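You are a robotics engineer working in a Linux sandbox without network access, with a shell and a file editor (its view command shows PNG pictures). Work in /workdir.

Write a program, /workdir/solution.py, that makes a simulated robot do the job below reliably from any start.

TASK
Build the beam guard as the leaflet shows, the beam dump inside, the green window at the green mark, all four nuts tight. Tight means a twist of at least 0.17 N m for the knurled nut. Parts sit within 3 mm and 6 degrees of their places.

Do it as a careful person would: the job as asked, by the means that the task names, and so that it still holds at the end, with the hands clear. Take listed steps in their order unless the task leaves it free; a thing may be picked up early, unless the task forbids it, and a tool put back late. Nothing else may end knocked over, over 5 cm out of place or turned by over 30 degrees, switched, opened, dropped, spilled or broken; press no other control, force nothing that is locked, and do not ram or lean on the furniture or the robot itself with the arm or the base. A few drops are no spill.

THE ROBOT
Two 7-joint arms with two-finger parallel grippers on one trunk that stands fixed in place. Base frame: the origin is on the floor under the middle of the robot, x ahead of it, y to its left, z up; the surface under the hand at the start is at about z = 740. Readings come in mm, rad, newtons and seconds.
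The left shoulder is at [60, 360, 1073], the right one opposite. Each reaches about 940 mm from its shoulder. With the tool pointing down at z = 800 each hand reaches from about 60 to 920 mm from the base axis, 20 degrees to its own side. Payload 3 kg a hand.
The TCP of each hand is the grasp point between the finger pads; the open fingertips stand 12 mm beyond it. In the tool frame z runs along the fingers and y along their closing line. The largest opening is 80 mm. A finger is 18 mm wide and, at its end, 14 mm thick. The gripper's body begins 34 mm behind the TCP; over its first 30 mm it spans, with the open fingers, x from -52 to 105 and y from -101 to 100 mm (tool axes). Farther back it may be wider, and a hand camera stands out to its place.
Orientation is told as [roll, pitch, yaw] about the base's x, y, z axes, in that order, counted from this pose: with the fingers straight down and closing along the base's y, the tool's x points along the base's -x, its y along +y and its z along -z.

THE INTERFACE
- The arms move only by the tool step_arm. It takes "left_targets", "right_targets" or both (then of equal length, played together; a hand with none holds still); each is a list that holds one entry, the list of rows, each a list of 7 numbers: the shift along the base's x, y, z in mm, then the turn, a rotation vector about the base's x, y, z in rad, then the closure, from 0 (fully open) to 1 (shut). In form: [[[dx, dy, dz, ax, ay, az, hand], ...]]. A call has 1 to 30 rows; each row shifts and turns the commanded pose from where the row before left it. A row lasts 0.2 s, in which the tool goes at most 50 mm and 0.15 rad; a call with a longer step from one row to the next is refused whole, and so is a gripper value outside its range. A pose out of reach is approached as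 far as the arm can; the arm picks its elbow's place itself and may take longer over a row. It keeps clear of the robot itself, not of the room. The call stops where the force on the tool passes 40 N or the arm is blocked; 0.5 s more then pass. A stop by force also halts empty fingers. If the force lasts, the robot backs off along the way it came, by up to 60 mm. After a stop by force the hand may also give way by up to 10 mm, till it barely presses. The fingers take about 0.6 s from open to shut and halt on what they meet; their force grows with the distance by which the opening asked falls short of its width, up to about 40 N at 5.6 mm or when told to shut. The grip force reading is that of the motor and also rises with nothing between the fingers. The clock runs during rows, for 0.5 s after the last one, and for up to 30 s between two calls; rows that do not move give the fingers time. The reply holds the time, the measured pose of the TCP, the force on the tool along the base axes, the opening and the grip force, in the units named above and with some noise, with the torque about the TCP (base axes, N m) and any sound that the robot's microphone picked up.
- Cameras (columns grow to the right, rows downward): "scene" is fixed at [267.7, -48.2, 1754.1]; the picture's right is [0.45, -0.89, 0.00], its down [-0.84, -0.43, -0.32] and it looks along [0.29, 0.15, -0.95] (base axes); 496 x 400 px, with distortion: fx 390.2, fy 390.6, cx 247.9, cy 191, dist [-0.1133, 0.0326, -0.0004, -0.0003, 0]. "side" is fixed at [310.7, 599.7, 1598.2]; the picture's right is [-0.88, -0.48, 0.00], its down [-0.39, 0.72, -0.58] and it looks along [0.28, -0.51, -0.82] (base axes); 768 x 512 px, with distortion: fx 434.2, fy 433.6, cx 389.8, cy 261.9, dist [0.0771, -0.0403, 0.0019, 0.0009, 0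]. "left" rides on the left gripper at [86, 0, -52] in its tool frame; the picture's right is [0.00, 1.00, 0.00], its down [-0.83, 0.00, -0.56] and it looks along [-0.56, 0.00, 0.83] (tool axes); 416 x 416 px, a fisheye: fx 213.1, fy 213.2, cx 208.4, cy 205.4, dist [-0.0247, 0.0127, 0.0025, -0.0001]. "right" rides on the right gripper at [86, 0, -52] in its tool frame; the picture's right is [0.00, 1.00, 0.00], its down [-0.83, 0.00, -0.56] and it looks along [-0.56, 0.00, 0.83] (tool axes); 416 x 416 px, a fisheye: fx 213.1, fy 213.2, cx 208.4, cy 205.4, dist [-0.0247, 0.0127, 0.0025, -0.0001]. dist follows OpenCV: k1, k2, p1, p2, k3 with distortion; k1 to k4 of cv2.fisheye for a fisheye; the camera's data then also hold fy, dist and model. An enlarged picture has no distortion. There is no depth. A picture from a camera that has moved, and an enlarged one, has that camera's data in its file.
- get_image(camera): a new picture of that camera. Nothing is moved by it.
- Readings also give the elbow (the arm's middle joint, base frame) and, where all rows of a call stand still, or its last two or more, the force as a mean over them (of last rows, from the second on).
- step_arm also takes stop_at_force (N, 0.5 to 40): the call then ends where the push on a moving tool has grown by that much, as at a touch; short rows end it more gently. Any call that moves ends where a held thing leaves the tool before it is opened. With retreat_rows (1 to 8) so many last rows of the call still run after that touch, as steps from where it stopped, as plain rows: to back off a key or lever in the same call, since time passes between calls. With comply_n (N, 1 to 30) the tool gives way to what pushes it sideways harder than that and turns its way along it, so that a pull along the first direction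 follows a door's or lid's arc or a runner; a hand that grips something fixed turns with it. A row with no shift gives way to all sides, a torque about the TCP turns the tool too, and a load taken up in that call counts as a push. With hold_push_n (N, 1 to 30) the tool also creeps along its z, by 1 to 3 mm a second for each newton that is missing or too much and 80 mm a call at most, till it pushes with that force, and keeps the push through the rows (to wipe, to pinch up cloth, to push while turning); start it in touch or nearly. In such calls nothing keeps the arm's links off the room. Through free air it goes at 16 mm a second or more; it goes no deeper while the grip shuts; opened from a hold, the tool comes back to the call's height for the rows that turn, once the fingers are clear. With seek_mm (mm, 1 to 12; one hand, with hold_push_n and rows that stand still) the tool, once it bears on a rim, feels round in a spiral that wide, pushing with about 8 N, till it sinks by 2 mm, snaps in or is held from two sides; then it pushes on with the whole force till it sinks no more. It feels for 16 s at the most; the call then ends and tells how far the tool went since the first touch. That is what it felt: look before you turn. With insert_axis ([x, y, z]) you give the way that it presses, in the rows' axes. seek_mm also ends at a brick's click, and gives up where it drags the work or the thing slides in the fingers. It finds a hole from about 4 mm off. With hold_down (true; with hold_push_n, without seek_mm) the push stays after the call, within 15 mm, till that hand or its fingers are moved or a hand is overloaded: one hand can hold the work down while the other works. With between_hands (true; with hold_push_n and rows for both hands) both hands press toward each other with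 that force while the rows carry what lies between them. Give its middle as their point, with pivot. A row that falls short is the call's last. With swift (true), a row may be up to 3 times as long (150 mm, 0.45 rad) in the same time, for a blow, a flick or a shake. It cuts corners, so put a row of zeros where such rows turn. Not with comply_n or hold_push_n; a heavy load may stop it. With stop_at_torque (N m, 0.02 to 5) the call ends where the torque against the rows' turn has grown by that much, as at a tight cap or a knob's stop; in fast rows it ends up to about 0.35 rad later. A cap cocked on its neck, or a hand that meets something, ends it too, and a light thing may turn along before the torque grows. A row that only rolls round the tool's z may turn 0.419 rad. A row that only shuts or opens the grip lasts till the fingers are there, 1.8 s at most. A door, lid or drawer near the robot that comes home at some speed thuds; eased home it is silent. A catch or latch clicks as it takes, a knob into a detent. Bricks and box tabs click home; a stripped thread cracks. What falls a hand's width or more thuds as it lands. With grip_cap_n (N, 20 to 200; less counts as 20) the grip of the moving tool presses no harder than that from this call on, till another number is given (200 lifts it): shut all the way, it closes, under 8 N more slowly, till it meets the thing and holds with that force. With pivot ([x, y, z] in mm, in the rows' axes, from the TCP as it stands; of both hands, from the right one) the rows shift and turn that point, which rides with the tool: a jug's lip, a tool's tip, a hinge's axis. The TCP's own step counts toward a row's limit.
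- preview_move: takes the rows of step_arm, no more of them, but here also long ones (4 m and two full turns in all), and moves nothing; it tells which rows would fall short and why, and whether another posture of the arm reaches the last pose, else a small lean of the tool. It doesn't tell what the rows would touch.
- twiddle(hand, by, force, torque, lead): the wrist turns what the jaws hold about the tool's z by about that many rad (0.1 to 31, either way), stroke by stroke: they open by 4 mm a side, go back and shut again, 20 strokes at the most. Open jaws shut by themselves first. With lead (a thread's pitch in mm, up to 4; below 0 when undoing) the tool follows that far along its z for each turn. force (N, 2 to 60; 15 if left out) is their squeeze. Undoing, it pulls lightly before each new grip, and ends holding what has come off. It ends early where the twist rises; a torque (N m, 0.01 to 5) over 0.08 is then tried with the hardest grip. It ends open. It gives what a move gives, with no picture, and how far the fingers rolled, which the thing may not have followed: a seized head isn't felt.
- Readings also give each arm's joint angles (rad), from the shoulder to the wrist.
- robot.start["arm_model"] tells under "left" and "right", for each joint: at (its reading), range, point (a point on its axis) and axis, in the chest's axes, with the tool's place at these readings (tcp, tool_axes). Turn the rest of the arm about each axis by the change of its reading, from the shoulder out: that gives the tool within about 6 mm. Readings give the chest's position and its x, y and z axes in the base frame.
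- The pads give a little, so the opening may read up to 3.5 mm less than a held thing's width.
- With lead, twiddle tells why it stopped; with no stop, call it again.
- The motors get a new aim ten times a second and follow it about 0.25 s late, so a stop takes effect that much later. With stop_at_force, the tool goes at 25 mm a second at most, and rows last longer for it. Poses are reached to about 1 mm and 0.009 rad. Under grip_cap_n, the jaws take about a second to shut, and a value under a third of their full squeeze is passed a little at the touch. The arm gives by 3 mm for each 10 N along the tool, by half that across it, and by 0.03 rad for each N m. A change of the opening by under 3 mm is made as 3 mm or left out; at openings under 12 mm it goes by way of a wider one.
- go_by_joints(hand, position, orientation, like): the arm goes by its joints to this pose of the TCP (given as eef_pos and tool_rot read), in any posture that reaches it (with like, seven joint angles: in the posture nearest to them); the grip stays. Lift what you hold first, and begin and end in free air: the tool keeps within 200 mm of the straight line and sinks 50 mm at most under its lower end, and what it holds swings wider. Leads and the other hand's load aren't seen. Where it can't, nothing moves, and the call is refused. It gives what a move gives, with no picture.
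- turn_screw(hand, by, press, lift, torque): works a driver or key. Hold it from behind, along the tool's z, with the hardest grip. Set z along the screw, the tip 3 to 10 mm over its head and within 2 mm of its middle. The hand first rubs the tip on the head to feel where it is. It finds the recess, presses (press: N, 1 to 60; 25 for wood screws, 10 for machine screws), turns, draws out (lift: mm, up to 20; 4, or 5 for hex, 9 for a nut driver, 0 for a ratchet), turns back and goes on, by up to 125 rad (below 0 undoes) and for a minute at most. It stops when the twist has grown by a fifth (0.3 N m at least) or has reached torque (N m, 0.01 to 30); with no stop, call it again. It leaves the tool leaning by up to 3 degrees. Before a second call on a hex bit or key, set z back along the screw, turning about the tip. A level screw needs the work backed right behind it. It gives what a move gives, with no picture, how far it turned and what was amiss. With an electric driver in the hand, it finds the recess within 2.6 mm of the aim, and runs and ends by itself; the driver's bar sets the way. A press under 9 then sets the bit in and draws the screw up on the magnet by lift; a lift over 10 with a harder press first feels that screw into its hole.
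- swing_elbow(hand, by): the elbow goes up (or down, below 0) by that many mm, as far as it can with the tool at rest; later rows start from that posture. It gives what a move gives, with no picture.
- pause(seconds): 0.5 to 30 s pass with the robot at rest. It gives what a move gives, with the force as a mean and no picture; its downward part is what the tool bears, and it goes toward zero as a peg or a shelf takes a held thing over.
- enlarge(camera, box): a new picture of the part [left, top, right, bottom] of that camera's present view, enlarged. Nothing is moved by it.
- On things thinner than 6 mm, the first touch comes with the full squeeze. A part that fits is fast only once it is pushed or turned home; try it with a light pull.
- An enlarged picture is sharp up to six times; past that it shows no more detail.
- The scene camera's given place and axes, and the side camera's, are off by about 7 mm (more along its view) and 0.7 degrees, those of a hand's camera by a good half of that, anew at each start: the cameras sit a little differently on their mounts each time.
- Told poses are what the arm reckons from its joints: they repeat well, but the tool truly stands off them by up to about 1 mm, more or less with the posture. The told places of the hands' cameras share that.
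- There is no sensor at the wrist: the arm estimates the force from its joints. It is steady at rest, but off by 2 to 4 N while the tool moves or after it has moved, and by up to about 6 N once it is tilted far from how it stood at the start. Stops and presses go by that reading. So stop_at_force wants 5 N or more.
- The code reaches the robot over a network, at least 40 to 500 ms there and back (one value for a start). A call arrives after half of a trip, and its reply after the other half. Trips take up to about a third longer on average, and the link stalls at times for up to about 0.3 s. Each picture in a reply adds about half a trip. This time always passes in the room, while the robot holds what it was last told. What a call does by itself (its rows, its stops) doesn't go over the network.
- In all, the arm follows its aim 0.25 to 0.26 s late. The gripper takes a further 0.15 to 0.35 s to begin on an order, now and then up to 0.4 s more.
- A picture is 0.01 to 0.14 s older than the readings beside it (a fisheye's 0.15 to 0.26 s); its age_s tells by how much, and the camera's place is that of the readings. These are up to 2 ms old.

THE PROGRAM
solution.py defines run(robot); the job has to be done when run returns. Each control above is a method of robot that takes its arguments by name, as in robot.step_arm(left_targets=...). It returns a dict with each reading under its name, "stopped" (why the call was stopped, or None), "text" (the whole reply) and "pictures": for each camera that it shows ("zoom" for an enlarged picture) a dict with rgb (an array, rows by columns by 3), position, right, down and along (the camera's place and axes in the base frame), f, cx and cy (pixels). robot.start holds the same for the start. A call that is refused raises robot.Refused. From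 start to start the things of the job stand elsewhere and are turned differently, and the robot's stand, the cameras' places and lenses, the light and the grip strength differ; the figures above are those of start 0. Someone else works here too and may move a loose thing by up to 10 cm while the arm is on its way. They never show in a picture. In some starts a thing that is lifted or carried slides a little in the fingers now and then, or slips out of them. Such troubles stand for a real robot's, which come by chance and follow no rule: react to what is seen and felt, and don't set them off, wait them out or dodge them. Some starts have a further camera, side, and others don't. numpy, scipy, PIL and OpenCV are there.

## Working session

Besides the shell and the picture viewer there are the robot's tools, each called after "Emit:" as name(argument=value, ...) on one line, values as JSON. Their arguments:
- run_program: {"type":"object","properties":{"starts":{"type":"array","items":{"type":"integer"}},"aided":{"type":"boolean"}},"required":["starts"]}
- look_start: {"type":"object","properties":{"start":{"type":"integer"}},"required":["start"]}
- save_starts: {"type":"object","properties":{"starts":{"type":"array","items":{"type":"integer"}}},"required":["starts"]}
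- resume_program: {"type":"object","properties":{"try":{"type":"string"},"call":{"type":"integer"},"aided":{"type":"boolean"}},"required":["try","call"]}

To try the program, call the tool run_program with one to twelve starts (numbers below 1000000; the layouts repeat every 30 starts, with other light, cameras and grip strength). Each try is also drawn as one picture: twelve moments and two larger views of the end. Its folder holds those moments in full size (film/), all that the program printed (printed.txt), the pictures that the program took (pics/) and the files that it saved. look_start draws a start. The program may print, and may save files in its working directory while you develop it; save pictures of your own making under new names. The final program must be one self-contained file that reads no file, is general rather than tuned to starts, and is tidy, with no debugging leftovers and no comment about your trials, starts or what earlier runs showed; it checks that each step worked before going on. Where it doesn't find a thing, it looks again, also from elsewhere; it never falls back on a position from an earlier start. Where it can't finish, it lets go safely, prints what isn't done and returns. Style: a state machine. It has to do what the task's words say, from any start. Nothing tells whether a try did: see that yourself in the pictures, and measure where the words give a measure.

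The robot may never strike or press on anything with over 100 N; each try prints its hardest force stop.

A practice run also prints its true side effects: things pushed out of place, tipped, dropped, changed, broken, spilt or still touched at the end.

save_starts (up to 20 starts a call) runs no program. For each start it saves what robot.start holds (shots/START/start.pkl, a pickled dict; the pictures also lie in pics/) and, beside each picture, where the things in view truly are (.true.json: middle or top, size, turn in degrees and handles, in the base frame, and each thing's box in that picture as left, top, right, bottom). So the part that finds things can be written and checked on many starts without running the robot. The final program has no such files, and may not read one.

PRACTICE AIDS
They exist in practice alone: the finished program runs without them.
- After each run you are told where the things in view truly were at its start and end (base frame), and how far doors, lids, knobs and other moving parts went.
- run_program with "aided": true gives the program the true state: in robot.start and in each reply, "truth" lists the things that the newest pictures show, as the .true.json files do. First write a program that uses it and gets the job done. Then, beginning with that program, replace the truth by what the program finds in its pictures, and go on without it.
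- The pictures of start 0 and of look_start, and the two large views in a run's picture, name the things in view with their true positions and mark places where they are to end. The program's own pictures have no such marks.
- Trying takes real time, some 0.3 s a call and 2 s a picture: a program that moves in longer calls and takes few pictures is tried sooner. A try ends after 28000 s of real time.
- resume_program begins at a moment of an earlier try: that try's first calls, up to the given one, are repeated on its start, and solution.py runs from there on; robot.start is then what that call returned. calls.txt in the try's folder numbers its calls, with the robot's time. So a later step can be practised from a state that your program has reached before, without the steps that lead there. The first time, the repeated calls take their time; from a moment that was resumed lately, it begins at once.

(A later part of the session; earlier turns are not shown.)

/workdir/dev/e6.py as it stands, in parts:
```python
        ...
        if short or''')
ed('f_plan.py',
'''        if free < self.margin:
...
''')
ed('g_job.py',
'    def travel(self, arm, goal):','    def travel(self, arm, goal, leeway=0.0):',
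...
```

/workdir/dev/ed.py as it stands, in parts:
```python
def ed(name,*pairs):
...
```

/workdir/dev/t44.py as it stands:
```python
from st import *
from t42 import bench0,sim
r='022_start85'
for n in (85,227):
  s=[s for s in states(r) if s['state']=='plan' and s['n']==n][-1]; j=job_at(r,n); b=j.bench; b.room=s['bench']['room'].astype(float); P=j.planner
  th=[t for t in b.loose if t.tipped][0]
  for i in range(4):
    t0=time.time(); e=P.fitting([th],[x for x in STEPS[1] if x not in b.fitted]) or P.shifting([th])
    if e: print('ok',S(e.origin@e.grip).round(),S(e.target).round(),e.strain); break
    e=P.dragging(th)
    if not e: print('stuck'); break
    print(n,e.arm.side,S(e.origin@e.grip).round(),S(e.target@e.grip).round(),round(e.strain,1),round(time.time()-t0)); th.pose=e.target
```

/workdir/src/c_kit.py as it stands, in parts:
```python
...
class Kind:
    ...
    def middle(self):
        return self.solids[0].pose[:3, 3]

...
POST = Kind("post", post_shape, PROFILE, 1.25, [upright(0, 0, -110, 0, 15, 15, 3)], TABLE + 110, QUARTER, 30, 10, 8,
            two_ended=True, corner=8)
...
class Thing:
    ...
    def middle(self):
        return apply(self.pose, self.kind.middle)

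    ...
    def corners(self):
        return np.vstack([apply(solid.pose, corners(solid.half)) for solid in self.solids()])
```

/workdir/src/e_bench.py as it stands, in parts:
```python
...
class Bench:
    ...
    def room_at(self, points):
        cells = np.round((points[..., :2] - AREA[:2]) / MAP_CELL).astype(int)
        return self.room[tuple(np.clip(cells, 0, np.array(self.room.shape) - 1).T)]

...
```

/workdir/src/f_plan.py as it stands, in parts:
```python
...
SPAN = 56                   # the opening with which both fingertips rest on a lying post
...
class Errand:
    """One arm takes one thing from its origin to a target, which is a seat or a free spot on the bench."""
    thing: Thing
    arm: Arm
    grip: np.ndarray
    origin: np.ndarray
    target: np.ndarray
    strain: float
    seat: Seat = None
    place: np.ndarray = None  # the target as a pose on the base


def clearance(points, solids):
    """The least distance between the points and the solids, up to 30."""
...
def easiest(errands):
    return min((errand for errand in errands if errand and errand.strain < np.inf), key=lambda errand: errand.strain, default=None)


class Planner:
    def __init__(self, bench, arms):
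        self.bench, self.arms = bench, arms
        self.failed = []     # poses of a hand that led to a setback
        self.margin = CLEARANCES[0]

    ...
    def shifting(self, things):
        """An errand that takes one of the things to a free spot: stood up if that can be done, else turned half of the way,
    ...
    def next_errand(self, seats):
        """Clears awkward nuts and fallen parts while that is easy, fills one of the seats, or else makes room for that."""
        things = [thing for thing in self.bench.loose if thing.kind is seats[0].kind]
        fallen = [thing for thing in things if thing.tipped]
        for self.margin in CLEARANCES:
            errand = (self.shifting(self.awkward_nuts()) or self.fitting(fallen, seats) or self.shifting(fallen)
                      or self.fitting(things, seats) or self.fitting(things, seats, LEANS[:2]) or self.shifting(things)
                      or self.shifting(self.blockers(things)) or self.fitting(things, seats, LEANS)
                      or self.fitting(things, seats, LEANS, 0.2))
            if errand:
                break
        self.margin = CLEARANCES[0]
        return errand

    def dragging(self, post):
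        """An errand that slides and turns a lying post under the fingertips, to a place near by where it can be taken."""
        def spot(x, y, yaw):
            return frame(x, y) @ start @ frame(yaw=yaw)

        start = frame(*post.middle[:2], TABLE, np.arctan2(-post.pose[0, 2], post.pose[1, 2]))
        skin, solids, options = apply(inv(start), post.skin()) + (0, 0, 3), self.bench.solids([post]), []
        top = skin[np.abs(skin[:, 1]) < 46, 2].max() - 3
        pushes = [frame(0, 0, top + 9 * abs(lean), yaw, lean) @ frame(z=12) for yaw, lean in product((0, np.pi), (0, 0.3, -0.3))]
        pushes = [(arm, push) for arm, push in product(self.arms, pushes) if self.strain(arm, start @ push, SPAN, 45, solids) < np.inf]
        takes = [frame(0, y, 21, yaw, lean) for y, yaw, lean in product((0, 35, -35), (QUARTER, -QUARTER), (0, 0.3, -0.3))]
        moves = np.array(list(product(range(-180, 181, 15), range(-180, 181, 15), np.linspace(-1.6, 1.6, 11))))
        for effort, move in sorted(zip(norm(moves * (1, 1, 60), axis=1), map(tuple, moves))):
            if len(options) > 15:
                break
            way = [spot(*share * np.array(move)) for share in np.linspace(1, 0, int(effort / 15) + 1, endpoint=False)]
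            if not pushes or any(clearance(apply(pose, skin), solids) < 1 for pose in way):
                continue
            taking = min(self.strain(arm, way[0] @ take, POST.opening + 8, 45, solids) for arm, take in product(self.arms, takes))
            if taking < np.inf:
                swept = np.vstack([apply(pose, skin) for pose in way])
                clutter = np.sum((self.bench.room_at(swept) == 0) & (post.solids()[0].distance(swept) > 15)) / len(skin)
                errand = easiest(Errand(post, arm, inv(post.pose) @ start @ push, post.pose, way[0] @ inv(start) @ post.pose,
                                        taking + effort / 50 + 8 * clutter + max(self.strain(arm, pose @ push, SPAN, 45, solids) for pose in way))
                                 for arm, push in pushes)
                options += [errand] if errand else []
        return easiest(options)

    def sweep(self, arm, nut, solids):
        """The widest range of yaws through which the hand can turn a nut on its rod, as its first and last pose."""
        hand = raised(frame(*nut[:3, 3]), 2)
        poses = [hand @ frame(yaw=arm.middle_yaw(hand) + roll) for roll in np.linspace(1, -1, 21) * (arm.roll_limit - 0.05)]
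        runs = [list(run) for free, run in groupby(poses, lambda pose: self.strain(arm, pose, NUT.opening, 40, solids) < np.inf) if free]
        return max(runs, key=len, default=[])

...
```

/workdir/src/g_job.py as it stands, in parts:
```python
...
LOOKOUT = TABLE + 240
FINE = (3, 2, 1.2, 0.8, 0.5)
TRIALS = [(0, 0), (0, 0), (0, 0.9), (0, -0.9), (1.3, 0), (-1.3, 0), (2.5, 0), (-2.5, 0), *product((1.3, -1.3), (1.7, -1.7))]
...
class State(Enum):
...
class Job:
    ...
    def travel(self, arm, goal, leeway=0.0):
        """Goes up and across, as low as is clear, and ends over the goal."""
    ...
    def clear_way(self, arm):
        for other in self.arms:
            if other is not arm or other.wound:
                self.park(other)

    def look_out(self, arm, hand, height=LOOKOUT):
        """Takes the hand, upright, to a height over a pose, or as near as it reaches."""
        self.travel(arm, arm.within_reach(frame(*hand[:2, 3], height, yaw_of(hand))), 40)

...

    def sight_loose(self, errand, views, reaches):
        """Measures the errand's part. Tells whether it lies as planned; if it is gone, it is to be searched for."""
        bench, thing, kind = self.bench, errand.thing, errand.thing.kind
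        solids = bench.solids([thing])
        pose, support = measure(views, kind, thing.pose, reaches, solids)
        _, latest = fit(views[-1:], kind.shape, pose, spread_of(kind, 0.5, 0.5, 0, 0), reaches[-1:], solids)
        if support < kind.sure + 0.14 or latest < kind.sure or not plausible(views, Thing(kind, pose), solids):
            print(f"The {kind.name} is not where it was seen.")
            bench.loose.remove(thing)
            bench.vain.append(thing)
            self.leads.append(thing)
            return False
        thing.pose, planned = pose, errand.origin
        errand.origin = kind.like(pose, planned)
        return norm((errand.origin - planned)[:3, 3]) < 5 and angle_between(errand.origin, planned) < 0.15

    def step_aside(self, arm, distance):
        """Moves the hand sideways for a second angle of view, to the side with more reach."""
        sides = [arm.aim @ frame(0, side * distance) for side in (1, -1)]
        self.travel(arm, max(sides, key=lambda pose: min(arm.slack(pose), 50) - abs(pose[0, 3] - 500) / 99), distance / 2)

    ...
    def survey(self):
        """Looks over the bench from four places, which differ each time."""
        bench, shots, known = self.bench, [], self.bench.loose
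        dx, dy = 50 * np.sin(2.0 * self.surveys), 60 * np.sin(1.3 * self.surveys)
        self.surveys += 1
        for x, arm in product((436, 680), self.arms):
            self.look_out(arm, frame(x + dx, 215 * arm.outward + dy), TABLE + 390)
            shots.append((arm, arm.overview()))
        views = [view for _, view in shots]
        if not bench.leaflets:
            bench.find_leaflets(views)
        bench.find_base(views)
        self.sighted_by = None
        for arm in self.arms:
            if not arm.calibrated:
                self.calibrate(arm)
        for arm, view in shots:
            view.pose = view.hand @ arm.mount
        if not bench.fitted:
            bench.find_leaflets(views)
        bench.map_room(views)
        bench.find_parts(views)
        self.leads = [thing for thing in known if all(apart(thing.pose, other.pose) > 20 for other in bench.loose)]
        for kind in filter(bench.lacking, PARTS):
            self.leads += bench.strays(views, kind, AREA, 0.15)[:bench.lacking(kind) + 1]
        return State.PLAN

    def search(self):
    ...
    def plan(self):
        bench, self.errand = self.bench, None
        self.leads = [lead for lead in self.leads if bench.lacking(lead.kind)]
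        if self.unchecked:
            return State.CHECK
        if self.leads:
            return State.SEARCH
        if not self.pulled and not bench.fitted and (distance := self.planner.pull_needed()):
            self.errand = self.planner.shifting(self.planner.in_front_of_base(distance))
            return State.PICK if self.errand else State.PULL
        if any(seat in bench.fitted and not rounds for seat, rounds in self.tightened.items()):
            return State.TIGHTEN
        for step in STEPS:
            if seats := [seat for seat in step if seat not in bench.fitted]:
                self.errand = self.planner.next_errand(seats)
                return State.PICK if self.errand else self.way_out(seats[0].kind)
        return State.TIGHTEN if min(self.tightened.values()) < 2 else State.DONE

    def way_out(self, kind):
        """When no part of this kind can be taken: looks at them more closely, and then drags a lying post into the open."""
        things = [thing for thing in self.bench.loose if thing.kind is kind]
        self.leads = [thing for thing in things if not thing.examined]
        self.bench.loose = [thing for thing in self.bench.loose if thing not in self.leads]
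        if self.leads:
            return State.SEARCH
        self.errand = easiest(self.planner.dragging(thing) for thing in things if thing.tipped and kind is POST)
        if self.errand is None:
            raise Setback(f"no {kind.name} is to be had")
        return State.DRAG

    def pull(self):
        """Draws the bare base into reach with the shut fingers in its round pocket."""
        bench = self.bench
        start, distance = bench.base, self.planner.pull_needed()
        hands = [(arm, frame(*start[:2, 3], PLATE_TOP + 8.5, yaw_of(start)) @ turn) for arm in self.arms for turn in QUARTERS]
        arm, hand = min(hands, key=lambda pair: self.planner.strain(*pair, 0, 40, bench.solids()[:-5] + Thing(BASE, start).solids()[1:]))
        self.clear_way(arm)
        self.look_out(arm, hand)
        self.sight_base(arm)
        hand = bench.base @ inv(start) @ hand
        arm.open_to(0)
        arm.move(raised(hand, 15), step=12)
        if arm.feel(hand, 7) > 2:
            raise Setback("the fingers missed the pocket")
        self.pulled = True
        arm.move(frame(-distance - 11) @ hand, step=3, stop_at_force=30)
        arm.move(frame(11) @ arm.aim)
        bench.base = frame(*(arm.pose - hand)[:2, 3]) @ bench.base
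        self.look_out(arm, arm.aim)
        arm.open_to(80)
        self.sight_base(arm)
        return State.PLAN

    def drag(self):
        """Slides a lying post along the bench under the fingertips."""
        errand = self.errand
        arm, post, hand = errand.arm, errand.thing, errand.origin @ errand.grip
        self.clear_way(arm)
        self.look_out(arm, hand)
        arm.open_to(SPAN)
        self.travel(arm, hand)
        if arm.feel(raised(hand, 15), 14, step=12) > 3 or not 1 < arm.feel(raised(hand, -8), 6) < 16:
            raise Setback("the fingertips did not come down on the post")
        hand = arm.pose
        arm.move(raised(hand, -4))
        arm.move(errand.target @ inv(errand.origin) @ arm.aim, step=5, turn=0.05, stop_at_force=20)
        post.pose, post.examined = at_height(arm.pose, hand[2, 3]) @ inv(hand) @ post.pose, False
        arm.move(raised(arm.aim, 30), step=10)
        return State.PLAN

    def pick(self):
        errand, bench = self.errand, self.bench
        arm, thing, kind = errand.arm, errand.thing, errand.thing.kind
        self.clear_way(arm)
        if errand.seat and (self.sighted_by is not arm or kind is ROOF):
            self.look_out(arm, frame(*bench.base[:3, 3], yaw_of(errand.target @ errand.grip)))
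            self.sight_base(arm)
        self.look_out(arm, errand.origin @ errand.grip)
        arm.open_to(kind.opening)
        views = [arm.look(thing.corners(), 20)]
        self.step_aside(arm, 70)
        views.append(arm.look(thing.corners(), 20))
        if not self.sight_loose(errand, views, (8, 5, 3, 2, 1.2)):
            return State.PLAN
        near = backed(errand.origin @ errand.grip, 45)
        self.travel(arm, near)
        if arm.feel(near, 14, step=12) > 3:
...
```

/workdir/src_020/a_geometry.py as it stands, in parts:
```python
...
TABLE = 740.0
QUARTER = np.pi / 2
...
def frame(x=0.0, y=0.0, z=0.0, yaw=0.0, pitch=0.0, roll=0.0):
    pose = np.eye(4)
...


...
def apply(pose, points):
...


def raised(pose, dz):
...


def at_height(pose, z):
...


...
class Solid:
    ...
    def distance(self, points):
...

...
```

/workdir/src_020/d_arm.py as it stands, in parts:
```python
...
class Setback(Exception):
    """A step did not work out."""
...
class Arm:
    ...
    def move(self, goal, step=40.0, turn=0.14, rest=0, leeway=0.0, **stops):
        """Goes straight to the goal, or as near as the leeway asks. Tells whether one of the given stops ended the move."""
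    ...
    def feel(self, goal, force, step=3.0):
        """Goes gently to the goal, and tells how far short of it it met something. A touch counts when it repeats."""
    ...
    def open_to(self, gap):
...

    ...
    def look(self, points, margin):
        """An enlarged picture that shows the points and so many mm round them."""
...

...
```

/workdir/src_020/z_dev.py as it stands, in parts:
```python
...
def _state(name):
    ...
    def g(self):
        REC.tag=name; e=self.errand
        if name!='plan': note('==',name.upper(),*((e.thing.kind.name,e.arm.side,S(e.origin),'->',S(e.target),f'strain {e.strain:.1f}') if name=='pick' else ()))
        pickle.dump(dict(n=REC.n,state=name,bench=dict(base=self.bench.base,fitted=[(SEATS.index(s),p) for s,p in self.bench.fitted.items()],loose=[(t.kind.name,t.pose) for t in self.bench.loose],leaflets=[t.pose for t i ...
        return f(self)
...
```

```bash
cd /workdir/dev; cat > e1.py <<'E'
from ed import ed
ed('f_plan.py',
"    place: np.ndarray = None  # the target as a pose on the base\n","    place: np.ndarray = None  # the target as a pose on the base\n    dragged: bool = False\n",
("    def dragging(self, post):","    def sweep("),
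'''    def dragging(self, post):
        """For a lying post that cannot be taken: an errand that slides and turns it under the fingertips to where it can."""
        def taking(spot):
            return min(self.strain(arm, spot @ take, POST.opening + 8, 45, solids) for arm, take in product(self.arms, takes))

        start = frame(*post.middle[:2], TABLE, np.arctan2(-post.pose[0, 2], post.pose[1, 2]))
        skin, solids, options = apply(inv(start), post.skin()) + (0, 0, 3), self.bench.solids([post]), []
        top = skin[np.abs(skin[:, 1]) < 46, 2].max() - 3
        leans = (0, 0.3, -0.3)
        takes = [frame(0, y, 21, yaw, lean) for y, yaw, lean in product((0, 35, -35), (QUARTER, -QUARTER), leans)]
        pushes = [frame(0, 0, top + 9 * abs(lean), yaw, lean) @ frame(z=12) for yaw, lean in product((0, np.pi), leans)]
        pushes = [(arm, push) for arm, push in product(self.arms, pushes) if self.strain(arm, start @ push, SPAN, 45, solids) < np.inf]
        if not pushes or taking(start) < np.inf:
            return None
        moves = np.array(list(product(range(-180, 181, 15), range(-180, 181, 15), np.linspace(-1.6, 1.6, 11))))
        for effort, x, y, yaw in sorted(zip(norm(moves * (1, 1, 60), axis=1), *moves.T)):
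            shares = np.linspace(1, 0, int(effort / 15) + 1, endpoint=False)
            way = [frame(t * x, t * y) @ start @ frame(yaw=t * yaw) for t in shares]
            if len(options) < 16 and all(clearance(apply(spot, skin), solids) > 1 for spot in way) and taking(way[0]) < np.inf:
                swept = np.vstack([apply(spot, skin) for spot in way])
                clutter = np.sum((self.bench.room_at(swept) == 0) & (post.solids()[0].distance(swept) > 15)) / len(skin)
                strain, target = taking(way[0]) + effort / 50 + 8 * clutter, way[0] @ inv(start) @ post.pose
                for arm, push in pushes:
                    pushing = max(self.strain(arm, spot @ push, SPAN, 45, solids) for spot in way)
                    if pushing < np.inf:
                        options.append(Errand(post, arm, inv(post.pose) @ start @ push, post.pose, target, strain + pushing, dragged=True))
        return easiest(options)

''',
'''or self.shifting(fallen)
''','''or self.shifting(fallen)
                      or easiest(self.dragging(thing) for thing in fallen if thing.kind is POST)
''')
ed('g_job.py',
"                return State.PICK if self.errand else self.way_out(seats[0].kind)\n",
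'''                if self.errand is None:
                    return self.reconsider(seats[0].kind)
                return State.DRAG if self.errand.dragged else State.PICK
''',
("    def way_out(self, kind):","    def pull(self):"),
'''    def reconsider(self, kind):
        """When no part of this kind can be taken, has those searched for that were only seen from afar."""
        self.leads = [thing for thing in self.bench.loose if thing.kind is kind and not thing.examined]
        if not self.leads:
            raise Setback(f"no {kind.name} is to be had")
        self.bench.loose = [thing for thing in self.bench.loose if thing not in self.leads]
        return State.SEARCH

''',
("    def drag(self):","    def pick(self):"),
'''    def drag(self):
        """Slides a lying post along the bench under the fingertips."""
        errand, arm, post = self.errand, self.errand.arm, self.errand.thing
        self.clear_way(arm)
        if not self.sight_loose(errand, self.view_loose(errand, SPAN), COARSE):
            return State.PLAN
        hand = errand.origin @ errand.grip
        self.travel(arm, hand)
        if arm.feel(raised(hand, 15), 14, step=12) > 3 or not 1 < arm.feel(raised(hand, -8), 6) < 16:
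            raise Setback("the fingertips did not come down on the post")
        hand = arm.pose
        arm.move(raised(hand, -4))
        arm.move(errand.target @ inv(errand.origin) @ arm.aim, step=5, turn=0.05, stop_at_force=20)
        post.pose, post.shifted = at_height(arm.pose, hand[2, 3]) @ inv(hand) @ post.pose, False
        self.planner.failed.append(errand.target @ errand.grip)
        arm.move(raised(arm.aim, 30), step=10)
        return State.PLAN

''',
('''        self.look_out(arm, errand.origin @ errand.grip)
        arm.open_to(kind.opening)''',"            return State.PLAN\n        near ="),
'''        views = self.view_loose(errand, kind.opening)
        if not self.sight_loose(errand, views, COARSE):
''',
"    def sight_loose(self",
'''    def view_loose(self, errand, gap):
        """Looks at the errand's part from two places over it, with the fingers opened for it."""
        arm, points = errand.arm, errand.thing.corners()
        self.look_out(arm, errand.origin @ errand.grip)
        arm.open_to(gap)
        first = arm.look(points, 20)
        self.step_aside(arm, 70)
        return [first, arm.look(points, 20)]

    def sight_loose(self''',
"FINE = (3, 2, 1.2, 0.8, 0.5)","COARSE, FINE = (8, 5, 3, 2, 1.2), (3, 2, 1.2, 0.8, 0.5)")
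ed('f_plan.py',"# poses of a hand that led to a setback","# poses of a hand that are better not tried again")
E
python3 e1.py; cd ..; sed -i "s/if name=='pick' else ()/if name in('pick','drag') else ()/" src/z_dev.py; sh mk.sh z_dev.py 0; cd dev; python3 t44.py 2>&1 | grep -v Warn;  W=130 sh nt.sh 022_start67 44 2000 "base base\|seat \|feel\|SOUND\|load \|== INSERT\|== CHECK\|STOP\|stroke\|== SET_DOWN\|loose" | tail -32; grep -c stroke ../runs/022_start67/notes.txt ../runs/022_start89/notes.txt ../runs/022_start92/notes.txt
```

```text
85 right [742. -23. 781.   0.   0. -12.] [697. -98. 781.   0.   0. -49.] 8.5 18
ok [697. -98. 760.   0.   4.  41.] [425. 240. 758.  -0.  90.   0.] 13.329803818835693
227 right [742. -23. 781.   0.   0. -12.] [697.  37. 781.   0.   0.  61.] 21.4 40
ok [716.  27. 760.  -0.   4. -29.] [505. 270. 758.  -0.  90.   0.] 15.461576487485825
869 1628 == PICK nut right [442.86 -104.07 755.45 -0 0 -0 ] -> [642 -174 883 0 -0 105] strain 4.3
880 1655 == PICK nut left [442.89 -103.86 744.24 180 0 175] -> [392 24 771 180 -76 60 ] strain 20.9
888 1675 == PICK nut right [443.37 -104.36 753.23 -0 0 -0 ] -> [642 -174 883 0 -0 105] strain 4.4
899 1702 == PICK nut left [442.7 -103.77 744.37 -180 0 167] -> [392 24 771 180 -76 60 ] strain 20.9
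907 1722 == PICK nut right [442.98 -103.97 755.51 -0 0 -0 ] -> [642 -174 883 0 -0 105] strain 4.3
918 1748 == PICK nut left [441.86 -103.82 745.53 -180 -5 -173] -> [392 24 771 180 -76 60 ] strain 20.3
926 1768 == PICK nut right [443.37 -104.41 754.61 -0 0 6] -> [642 -174 883 0 -0 105] strain 5.5
939 1797 == PICK nut left [442.54 -103.96 744.47 -180 0 173] -> [392 24 771 180 -76 60 ] strain 20.9
947 1816 == PICK nut right [442.93 -104.14 755.13 -0 0 -0 ] -> [642 -174 883 0 -0 105] strain 4.3
958 1841 == PICK nut left [442.91 -103.67 744.14 180 0 169] -> [392 24 771 180 -76 60 ] strain 20.9
966 1860 == PICK nut right [442.95 -104.21 755.29 -0 0 -0 ] -> [642 -174 883 0 -0 105] strain 4.3
977 1886 == PICK nut left [441.94 -103.65 745.36 180 -5 -177] -> [392 24 771 180 -76 60 ] strain 20.3
985 1904 == PICK nut right [443.33 -104.42 754.66 -0 0 2] -> [642 -174 883 0 -0 105] strain 4.6
998 1933 == PICK nut left [442.82 -103.87 744.03 180 -0 167] -> [392 24 771 180 -76 60 ] strain 20.9
1006 1953 == PICK nut right [443.17 -104.39 753.98 -0 0 -0 ] -> [642 -174 883 0 -0 105] strain 4.4
1018 1981 == PICK nut left [442.66 -103.84 744.27 -180 0 172] -> [392 24 771 180 -76 60 ] strain 20.9
1026 1999 == PICK nut right [442.72 -104.09 755.69 -0 0 -0 ] -> [642 -174 883 0 -0 105] strain 4.3
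1038 2028 == PICK nut left [442.43 -103.99 744.68 -180 0 -178] -> [392 24 771 180 -76 60 ] strain 20.9
1046 2046 == PICK nut right [443.45 -104.26 753.92 -0 0 -0 ] -> [642 -174 883 0 -0 105] strain 4.4
1085 2114 == TIGHTEN
1155 2255 PRINT PLAN: no nut is to be had
1155 2255 == RECOVER
1159 2277 == SURVEY
1179 2294 parts nut[370 -240 764 0] leaf [782. 521. -1.] [793 -123 1] [1043 -593 0]
1179 2294 == PICK nut left [369.86 -239.71 763.72 -0 0 -135 ] -> [642 -51 883 -0 0 -14] strain 4.0
1218 2362 == TIGHTEN
1289 2498 == TIGHTEN
1310 2524 == TIGHTEN
1330 2549 == TIGHTEN
1350 2573 == TIGHTEN
1370 2597 == RECOVER
1374 2607 PRINT The beam guard is built and its nuts are tight.
../runs/022_start67/notes.txt:46
../runs/022_start89/notes.txt:68
../runs/022_start92/notes.txt:51
```

```bash
cd /workdir; wc -l src/*.py solution.py; cat mk.sh; cat src/e_bench.py
```

```text
   123 src/a_geometry.py
   228 src/b_vision.py
   191 src/c_kit.py
   173 src/d_arm.py
   249 src/e_bench.py
   211 src/f_plan.py
   481 src/g_job.py
    12 src/w_ex.py
    20 src/x_ex.py
    21 src/y_ex.py
    89 src/z_dev.py
  1745 solution.py
  3543 total
cd /workdir/src; cat a_*.py b_*.py c_*.py d_*.py e_*.py f_*.py g_*.py $1 | sed "s/^MODE=0/MODE=${2:-0}/" > ../solution.py; python3 -c "import sys; sys.path.insert(0,'/workdir'); import solution"
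# ---------------------------------------------------------------- what is where

AREA = (220, -600, 960, 520)
MAP_CELL = 4.0


def spread_of(kind, shift, height, lean, turn):
    return shift, shift, height, lean, lean, turn if kind.period else 0


def bench_colour(view):
    points = level_grid((330, -450, 750, 450), TABLE, 10)
    colours = view.sample(points)[view.shows(points)]
    return np.median(colours[colours @ LIGHT >= np.median(colours @ LIGHT)], 0)


def distinct(found, distance):
    """The poses with the best support among those that lie close together."""
    kept = []
    for pose, support in sorted(found, key=lambda pair: -pair[1]):
        if all(apart(pose, other) > distance for other, _ in kept):
            kept.append((pose, support))
    return kept


def has_colour(view, kind, pose, bench):
    if kind.patch is None:
        return True
    colour = np.median(view.sample(apply(pose, kind.patch[None]))[0], 0) - bench
    if kind is NUT:
        return colour @ DARK > 0.5 and 0 < colour @ BLUE < 0.3 and abs(colour @ GREEN) < 0.15
    return colour @ kind.paint > max(0.2, *(colour @ tone - 0.01 for tone in (RED, GREEN, BLUE)))


def measure(views, kind, guess, reaches, solids):
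    """Fits a loose part, which may lie anyhow. Of poses that fit about as well, one wins that explains more edges, is
    level and rests on the bench."""
    def merit(found):
        pose, support = found
        height = 0 if kind.rack else Thing(kind, pose).skin()[:, 2].min() - TABLE
        evidence = (support - 0.4) * points(pose) / points(guess)
        return evidence + 0.06 * (abs(pose[2, 2]) > 1 - 1e-8) + np.interp(height, (-12, -1.5, 1.5, 5), (-0.4, 0, 0, -0.04))

    def points(pose):
        return sum(len(kind.shape(apply(inv(pose), view.eye))) for view in views)

    def near(start, lean):
        return fit(views, kind.shape, start, spread_of(kind, 10, 10 if lean else 5, lean, 0.1), reaches, solids)

    def turned(yaw, tilt, up=0):
        return frame(*middle + up * sight / sight[2], yaw, tilt) @ frame(*-kind.middle)

    middle = apply(guess, kind.middle)
    solids = [*solids, *(rack.moved(guess) for rack in kind.rack if tilt_of(guess) < 0.3)]
    sight, found = unit(views[0].eye - middle), [near(guess, 0.2)]
    if tilt_of(guess) < 0.3 or not kind.period:
        found += [near(turned(yaw_of(guess), 0, up), 0) for up in (0, -5, 7)]
        found += [near(turned(yaw_of(guess) + turn, 0), 0) for turn in (-0.07, 0.07) if kind.period]
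    if not kind.period:
        found += [near(turned(0, np.pi, up), 0) for up in (0, -5)]
        if max(support for _, support in found) < 0.75:
            found += [near(turned(yaw, tilt), 0.2) for tilt in (0.8, QUARTER) for yaw in np.arange(8) * np.pi / 4]
        found.append(near(max(found, key=merit)[0] @ kind.overturned(), 0.2))
    pose, support = max(found, key=merit)
    if not kind.period and tilt_of(pose) > 1e-4:
        pose = frame(*pose[:3, 3], np.arctan2(pose[1, 2], pose[0, 2]), tilt_of(pose))
    return pose, support


def likeness(view, kind, solids):
    """For each pixel, from 0 to 1, how much it looks like this kind of part; NaN where a known thing stands."""
    colour = cv2.GaussianBlur(view.log, (0, 0), 1) - bench_colour(view).astype(np.float32)
    if kind is POST:
        slope = cv2.Sobel(colour @ LIGHT, -1, 1, 0) + 1j * cv2.Sobel(colour @ LIGHT, -1, 0, 1)
        stripes = np.abs(ndimage.gaussian_filter(slope ** 2 / (np.abs(slope) ** 2 + 0.04), 2.5))
        like = np.clip(3 * stripes, 0, 1) * np.clip((0.45 - np.max([colour @ tone for tone in (RED, GREEN, BLUE, YELLOW)], 0)) / 0.1, 0, 1)
    elif kind is NUT:
        like = np.clip((colour @ DARK - 0.5) / 0.4, 0, 1) * (colour @ BLUE < 0.4)
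    else:
        like = np.clip((colour @ kind.paint - 0.15) / 0.15, 0, 1) * (colour @ kind.paint >= np.max([colour @ tone for tone in (RED, GREEN, BLUE, YELLOW)], 0))
    hidden = np.zeros(like.shape, np.uint8)
    for solid in solids:
        points = apply(solid.pose, corners(np.add(solid.half, 1)))
        backdrop = solid.half[2] < 0.2 * solid.half[0] and not (kind is NUT and solid.half[0] > 80)
        if not backdrop and apply(inv(view.pose), points)[:, 2].min() > 20:
            cv2.fillConvexPoly(hidden, cv2.convexHull(view.project(points).astype(np.int32)), 1)
    return np.where(hidden, np.nan, like).astype(np.float32)


def aloft(points, solids):
    """How far points hang over the bench, its low trays and the known things."""
    return min([points[:, 2].min() - TABLE - 25, *(solid.distance(points).min() for solid in solids)])


def plausible(views, thing, solids):
    """Whether a thing rests on the bench or on something, outside the known things and in sight."""
    skin = thing.skin()
    core, middle = thing.middle + 0.7 * (skin - thing.middle), thing.middle[None]
    sights = sum(view.shows(middle)[0] and not any(solid.hides(middle, view.eye)[0] for solid in solids) for view in views)
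    buried = sum(np.mean(solid.distance(core) <= 0) for solid in solids)
    return skin[:, 2].min() > TABLE - 6 and aloft(skin, solids) < 6 and buried < 0.15 and sights > 0


def hunt(views, kind, area, solids):
    """Finds parts that lie anyhow: carves out the space that looks like the part in all views, lays the part into it in
    many ways, and fits the best of those to the edges. Gives poses with their supports, the best first."""
    def settle(start):
        pose, support = fit(views, kind.shape, start, spread_of(kind, 15, 15, 0.3, 0.3), (8, 6, 4, 3, 2, 1.5), solids)
        return pose, support * plausible(views, Thing(kind, pose), solids)

    grid = np.stack([level_grid(area, z, MAP_CELL) for z in np.arange(TABLE + 2, TABLE + 160, MAP_CELL)], 2)
    seen = []
    for view in views:
        at = view.project(grid.reshape(len(grid), -1, 3)).astype(np.float32) - 0.5
        seen.append(cv2.remap(likeness(view, kind, solids), at, None, cv2.INTER_NEAREST, borderValue=np.nan).reshape(grid.shape[:3]))
    count = np.sum(~np.isnan(seen), 0)
    hull = np.nan_to_num(np.fmin.reduce(seen) + np.nansum(seen, 0) / np.maximum(count, 1)) / 2 * count / (count + 0.3)

    skin = kind.solids[0].skin(max(kind.solids[0].half) / 2.1) - kind.middle
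    body, radius = skin - 2 * np.sign(skin) * (np.abs(skin) > 2), norm(skin, axis=1).max()
    size = np.clip(np.median(kind.solids[0].half), 8, 25) / MAP_CELL
    inside, around = (ndimage.gaussian_filter(hull, k * size, mode=("nearest", "nearest", "constant")) for k in (0.6, 1.5))
    blobs = inside - around
    sites = np.argwhere((blobs == ndimage.maximum_filter(blobs, 15)) & (blobs > 0.05))
    sites = [site for site in sorted(sites, key=lambda site: -blobs[tuple(site)]) if aloft(grid[tuple(site)][None], solids) < radius]
    hull = np.pad(hull, 50)
    turned = np.array([twist([0, 0, 0, *turn]) for turn in Rotation.random(2000 if kind.period else 300, random_state=0).as_rotvec()])
    strides = np.array(hull.strides) // hull.itemsize
    inner, outer = (np.round(points @ turned[:, :3, :3].swapaxes(1, 2) / MAP_CELL).astype(int) @ strides for points in (body, skin + 7 * unit(skin)))
    found = []
    for site in sites[:6]:
        reach = int(radius / MAP_CELL / 2) + 3
        cells = site + 50 + np.argwhere(np.ones((2 * reach + 1,) * 3)) - reach
        cells = cells[hull[tuple(cells.T)] > 0.4]
        if len(cells) == 0:
            continue
        cells = cells[np.random.default_rng(0).permutation(len(cells))[:600]]
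        scores = np.array([hull.take(cell + inner).mean(1) - 0.3 * hull.take(cell + outer).mean(1) for cell in cells @ strides])
        peaks, starts = scores.max(0), []
        for _ in range(16):
            i = np.argmax(peaks)
            starts.append(frame(*grid[0, 0, 0] + (cells[np.argmax(scores[:, i])] - 50) * MAP_CELL) @ turned[i] @ frame(*-kind.middle))
            peaks[angle_between(turned[:, None], turned[i] @ kind.turns()).min(1) < (0.25 if kind.period else 0.6)] = -1
        found.append(best(map(settle, starts)))
    hops = [frame(*kind.middle) @ twist(sign * hop) @ frame(*-kind.middle) for hop in np.diag((7, 7, 12, 0.15, 0.15, 0.6)) for sign in (1, -1)]
    found = distinct(found, 20)[:3]
    for i, (pose, support) in enumerate(found):
        while 0.2 < support < 0.7 and (hopped := best(settle(pose @ hop) for hop in hops))[1] > support + 0.03:
            pose, support = found[i] = hopped
    return [measure(views, kind, kind.like(pose, np.eye(4)), (3, 2, 1.5), solids) for pose, support in found if support > 0.25]


class Bench:
    def __init__(self):
        self.base = None
        self.fitted = {}     # for each filled seat, its part's pose on the base
        self.loose = []
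        self.leaflets = []
        self.vain = []       # things that were not there on a closer look
        self.room = None     # for each cell of the map, the distance to the nearest cell that is not bare bench

    def guard(self, base=None, fitted=None):
        base, fitted = self.base if base is None else base, self.fitted if fitted is None else fitted
        return [Thing(BASE, base), *(Thing(seat.kind, base @ pose) for seat, pose in fitted.items())]

    def solids(self, without=(), guard=None):
        things = [*self.leaflets, *self.loose, *(guard or (self.guard() if self.base is not None else []))]
        wall = [upright(leaflet.pose[0, 3] + 250, 0, TABLE, 1500, 100, 1000) for leaflet in self.leaflets]
        return wall + [solid for thing in things if thing not in without for solid in thing.solids()]

    def lacking(self, kind):
        return sum(seat.kind is kind and seat not in self.fitted for seat in SEATS) - sum(thing.kind is kind for thing in self.loose)

    def doubts(self, kind, pose):
        return sum(thing.kind is kind and apart(thing.pose, pose) < 20 for thing in self.vain)

    def room_at(self, points):
        cells = np.round((points[..., :2] - AREA[:2]) / MAP_CELL).astype(int)
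        return self.room[tuple(np.clip(cells, 0, np.array(self.room.shape) - 1).T)]

    def find_leaflets(self, views):
        face = np.array([(96.5 * (t - 1), y, 265 * t) for t in np.linspace(0.02, 0.4, 8) for y in np.linspace(-200, 200, 30)])
        tones, found = [bench_colour(view) for view in views], []
        for view in views:
            for guess, _ in scan(view, moved(frame(z=TABLE), LEAFLET.outline), LEAFLET, (650, -900, 1050, 900), 12):
                if abs(yaw_of(guess)) < 0.6:
                    pose, support = fit(views, leaflet_shape, raised(guess, TABLE), (30, 30, 1, 0, 0, 0.1), (30, 20, 12, 8, 5))
                    points = apply(pose, face)[None]
                    colours = np.vstack([(v.sample(points) - tone)[v.shows(points)] for v, tone in zip(views, tones)])
                    card = np.sum((colours @ BLUE > 0.08) & (colours @ LIGHT > -0.25)) / (len(colours) + 20)
                    if card > 0.5 and support > 0.25:
                        found.append((pose, support * card))
        self.leaflets = [Thing(LEAFLET, pose) for pose, _ in distinct(found, 400)]

    def map_room(self, views):
        grid, bare = level_grid(AREA, TABLE, MAP_CELL), False
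        for view in views:
            colour = view.sample(grid, 1.0) - bench_colour(view)
            bare |= (np.abs(colour @ BLUE) < 0.1) & (np.abs(colour @ GREEN) < 0.07) & (colour @ LIGHT > -0.6) & view.shows(grid)
        self.room = cv2.distanceTransform(bare.astype(np.uint8), cv2.DIST_L2, 5) * MAP_CELL

    def fit_base(self, views, guess, reaches, fitted=None):
        """Fits the base, leaving out the edges that its own parts hide."""
        guess = at_height(guess, PLATE_TOP)
        parts = [solid for thing in self.guard(guess, fitted)[1:] for solid in thing.solids()]
        spread = spread_of(BASE, 2 * reaches[0], 1.5, 0, 0.03 * reaches[0])
        return fit(views, roofed_shape if STEPS[-2][0] in self.fitted else base_shape, guess, spread, reaches, parts)

    def find_base(self, views):
        """Looks for the base where it was, and failing that all over the bench."""
        pose, support = (None, 0) if self.base is None else self.fit_base(views, self.base, (20, 10, 6, 4))
        if support < 0.5:
            guesses = [guess for view in views for guess, _ in scan(view, moved(frame(z=PLATE_TOP), BASE.outline), BASE, AREA, 2)]
            found = [self.fit_base(views, guess @ turn, (10, 6, 4)) for guess in guesses for turn in QUARTERS]
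            pose, support = best([(pose, support), *found])
        if support < 0.35:
            raise Setback("the base is not to be seen")
        self.base = pose

    def sightings(self, view, kind, area, count, solids):
        """The parts of one kind that a view may show standing on the bench, each with its support."""
        found, tone = [], bench_colour(view)
        for guess, _ in scan(view, moved(frame(z=kind.top), kind.outline), kind, area, count):
            guess = raised(guess, kind.top)
            middle = guess[None, :3, 3]
            hidden = any(solid.hides(middle, view.eye)[0] for solid in solids)
            if not hidden and np.abs(apply(inv(self.base), middle)[0, :2]).max() > 88 and not self.doubts(kind, guess):
                found.append(fit([view], kind.shape, guess, spread_of(kind, 10, 3, 0, 0.1), (6, 4, 2.5, 1.5), solids))
        return [(pose, support) for pose, support in found if support > kind.sure and has_colour(view, kind, pose, tone)]

    def find_parts(self, views):
        self.loose = []
        for kind in PARTS:
            wanted, solids = self.lacking(kind), self.solids()
            seen = [pair for view in views for pair in self.sightings(view, kind, AREA, 2 * wanted + 8, solids)] if wanted else []
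            votes = [(pose, sum(support ** 2 for other, support in seen if apart(pose, other) < 18)) for pose, _ in distinct(seen, 20)]
            for guess, _ in distinct(votes, 20)[:wanted]:
                pose, support = measure(views, kind, guess, (6, 4, 2.5, 1.5), solids)
                self.loose.append(Thing(kind, pose if support > kind.sure else guess))

    def strays(self, views, kind, area, least):
        """Parts that stand or lie anyhow in the area and are not known yet, the likeliest first."""
        area, solids = np.r_[np.maximum(area[:2], AREA[:2]), np.minimum(area[2:], AREA[2:])], self.solids()
        standing = distinct([pair for view in views for pair in self.sightings(view, kind, area, 4, solids)], 20)
        found = hunt(views, kind, area, solids) + [measure(views, kind, pose, (6, 4, 2.5, 1.5), solids) for pose, _ in standing]
        found = [(pose, support * 0.7 ** self.doubts(kind, pose)) for pose, support in found if plausible(views, Thing(kind, pose), solids)]
        return [Thing(kind, pose, examined=True) for pose, support in distinct(found, 20) if support > least]
```

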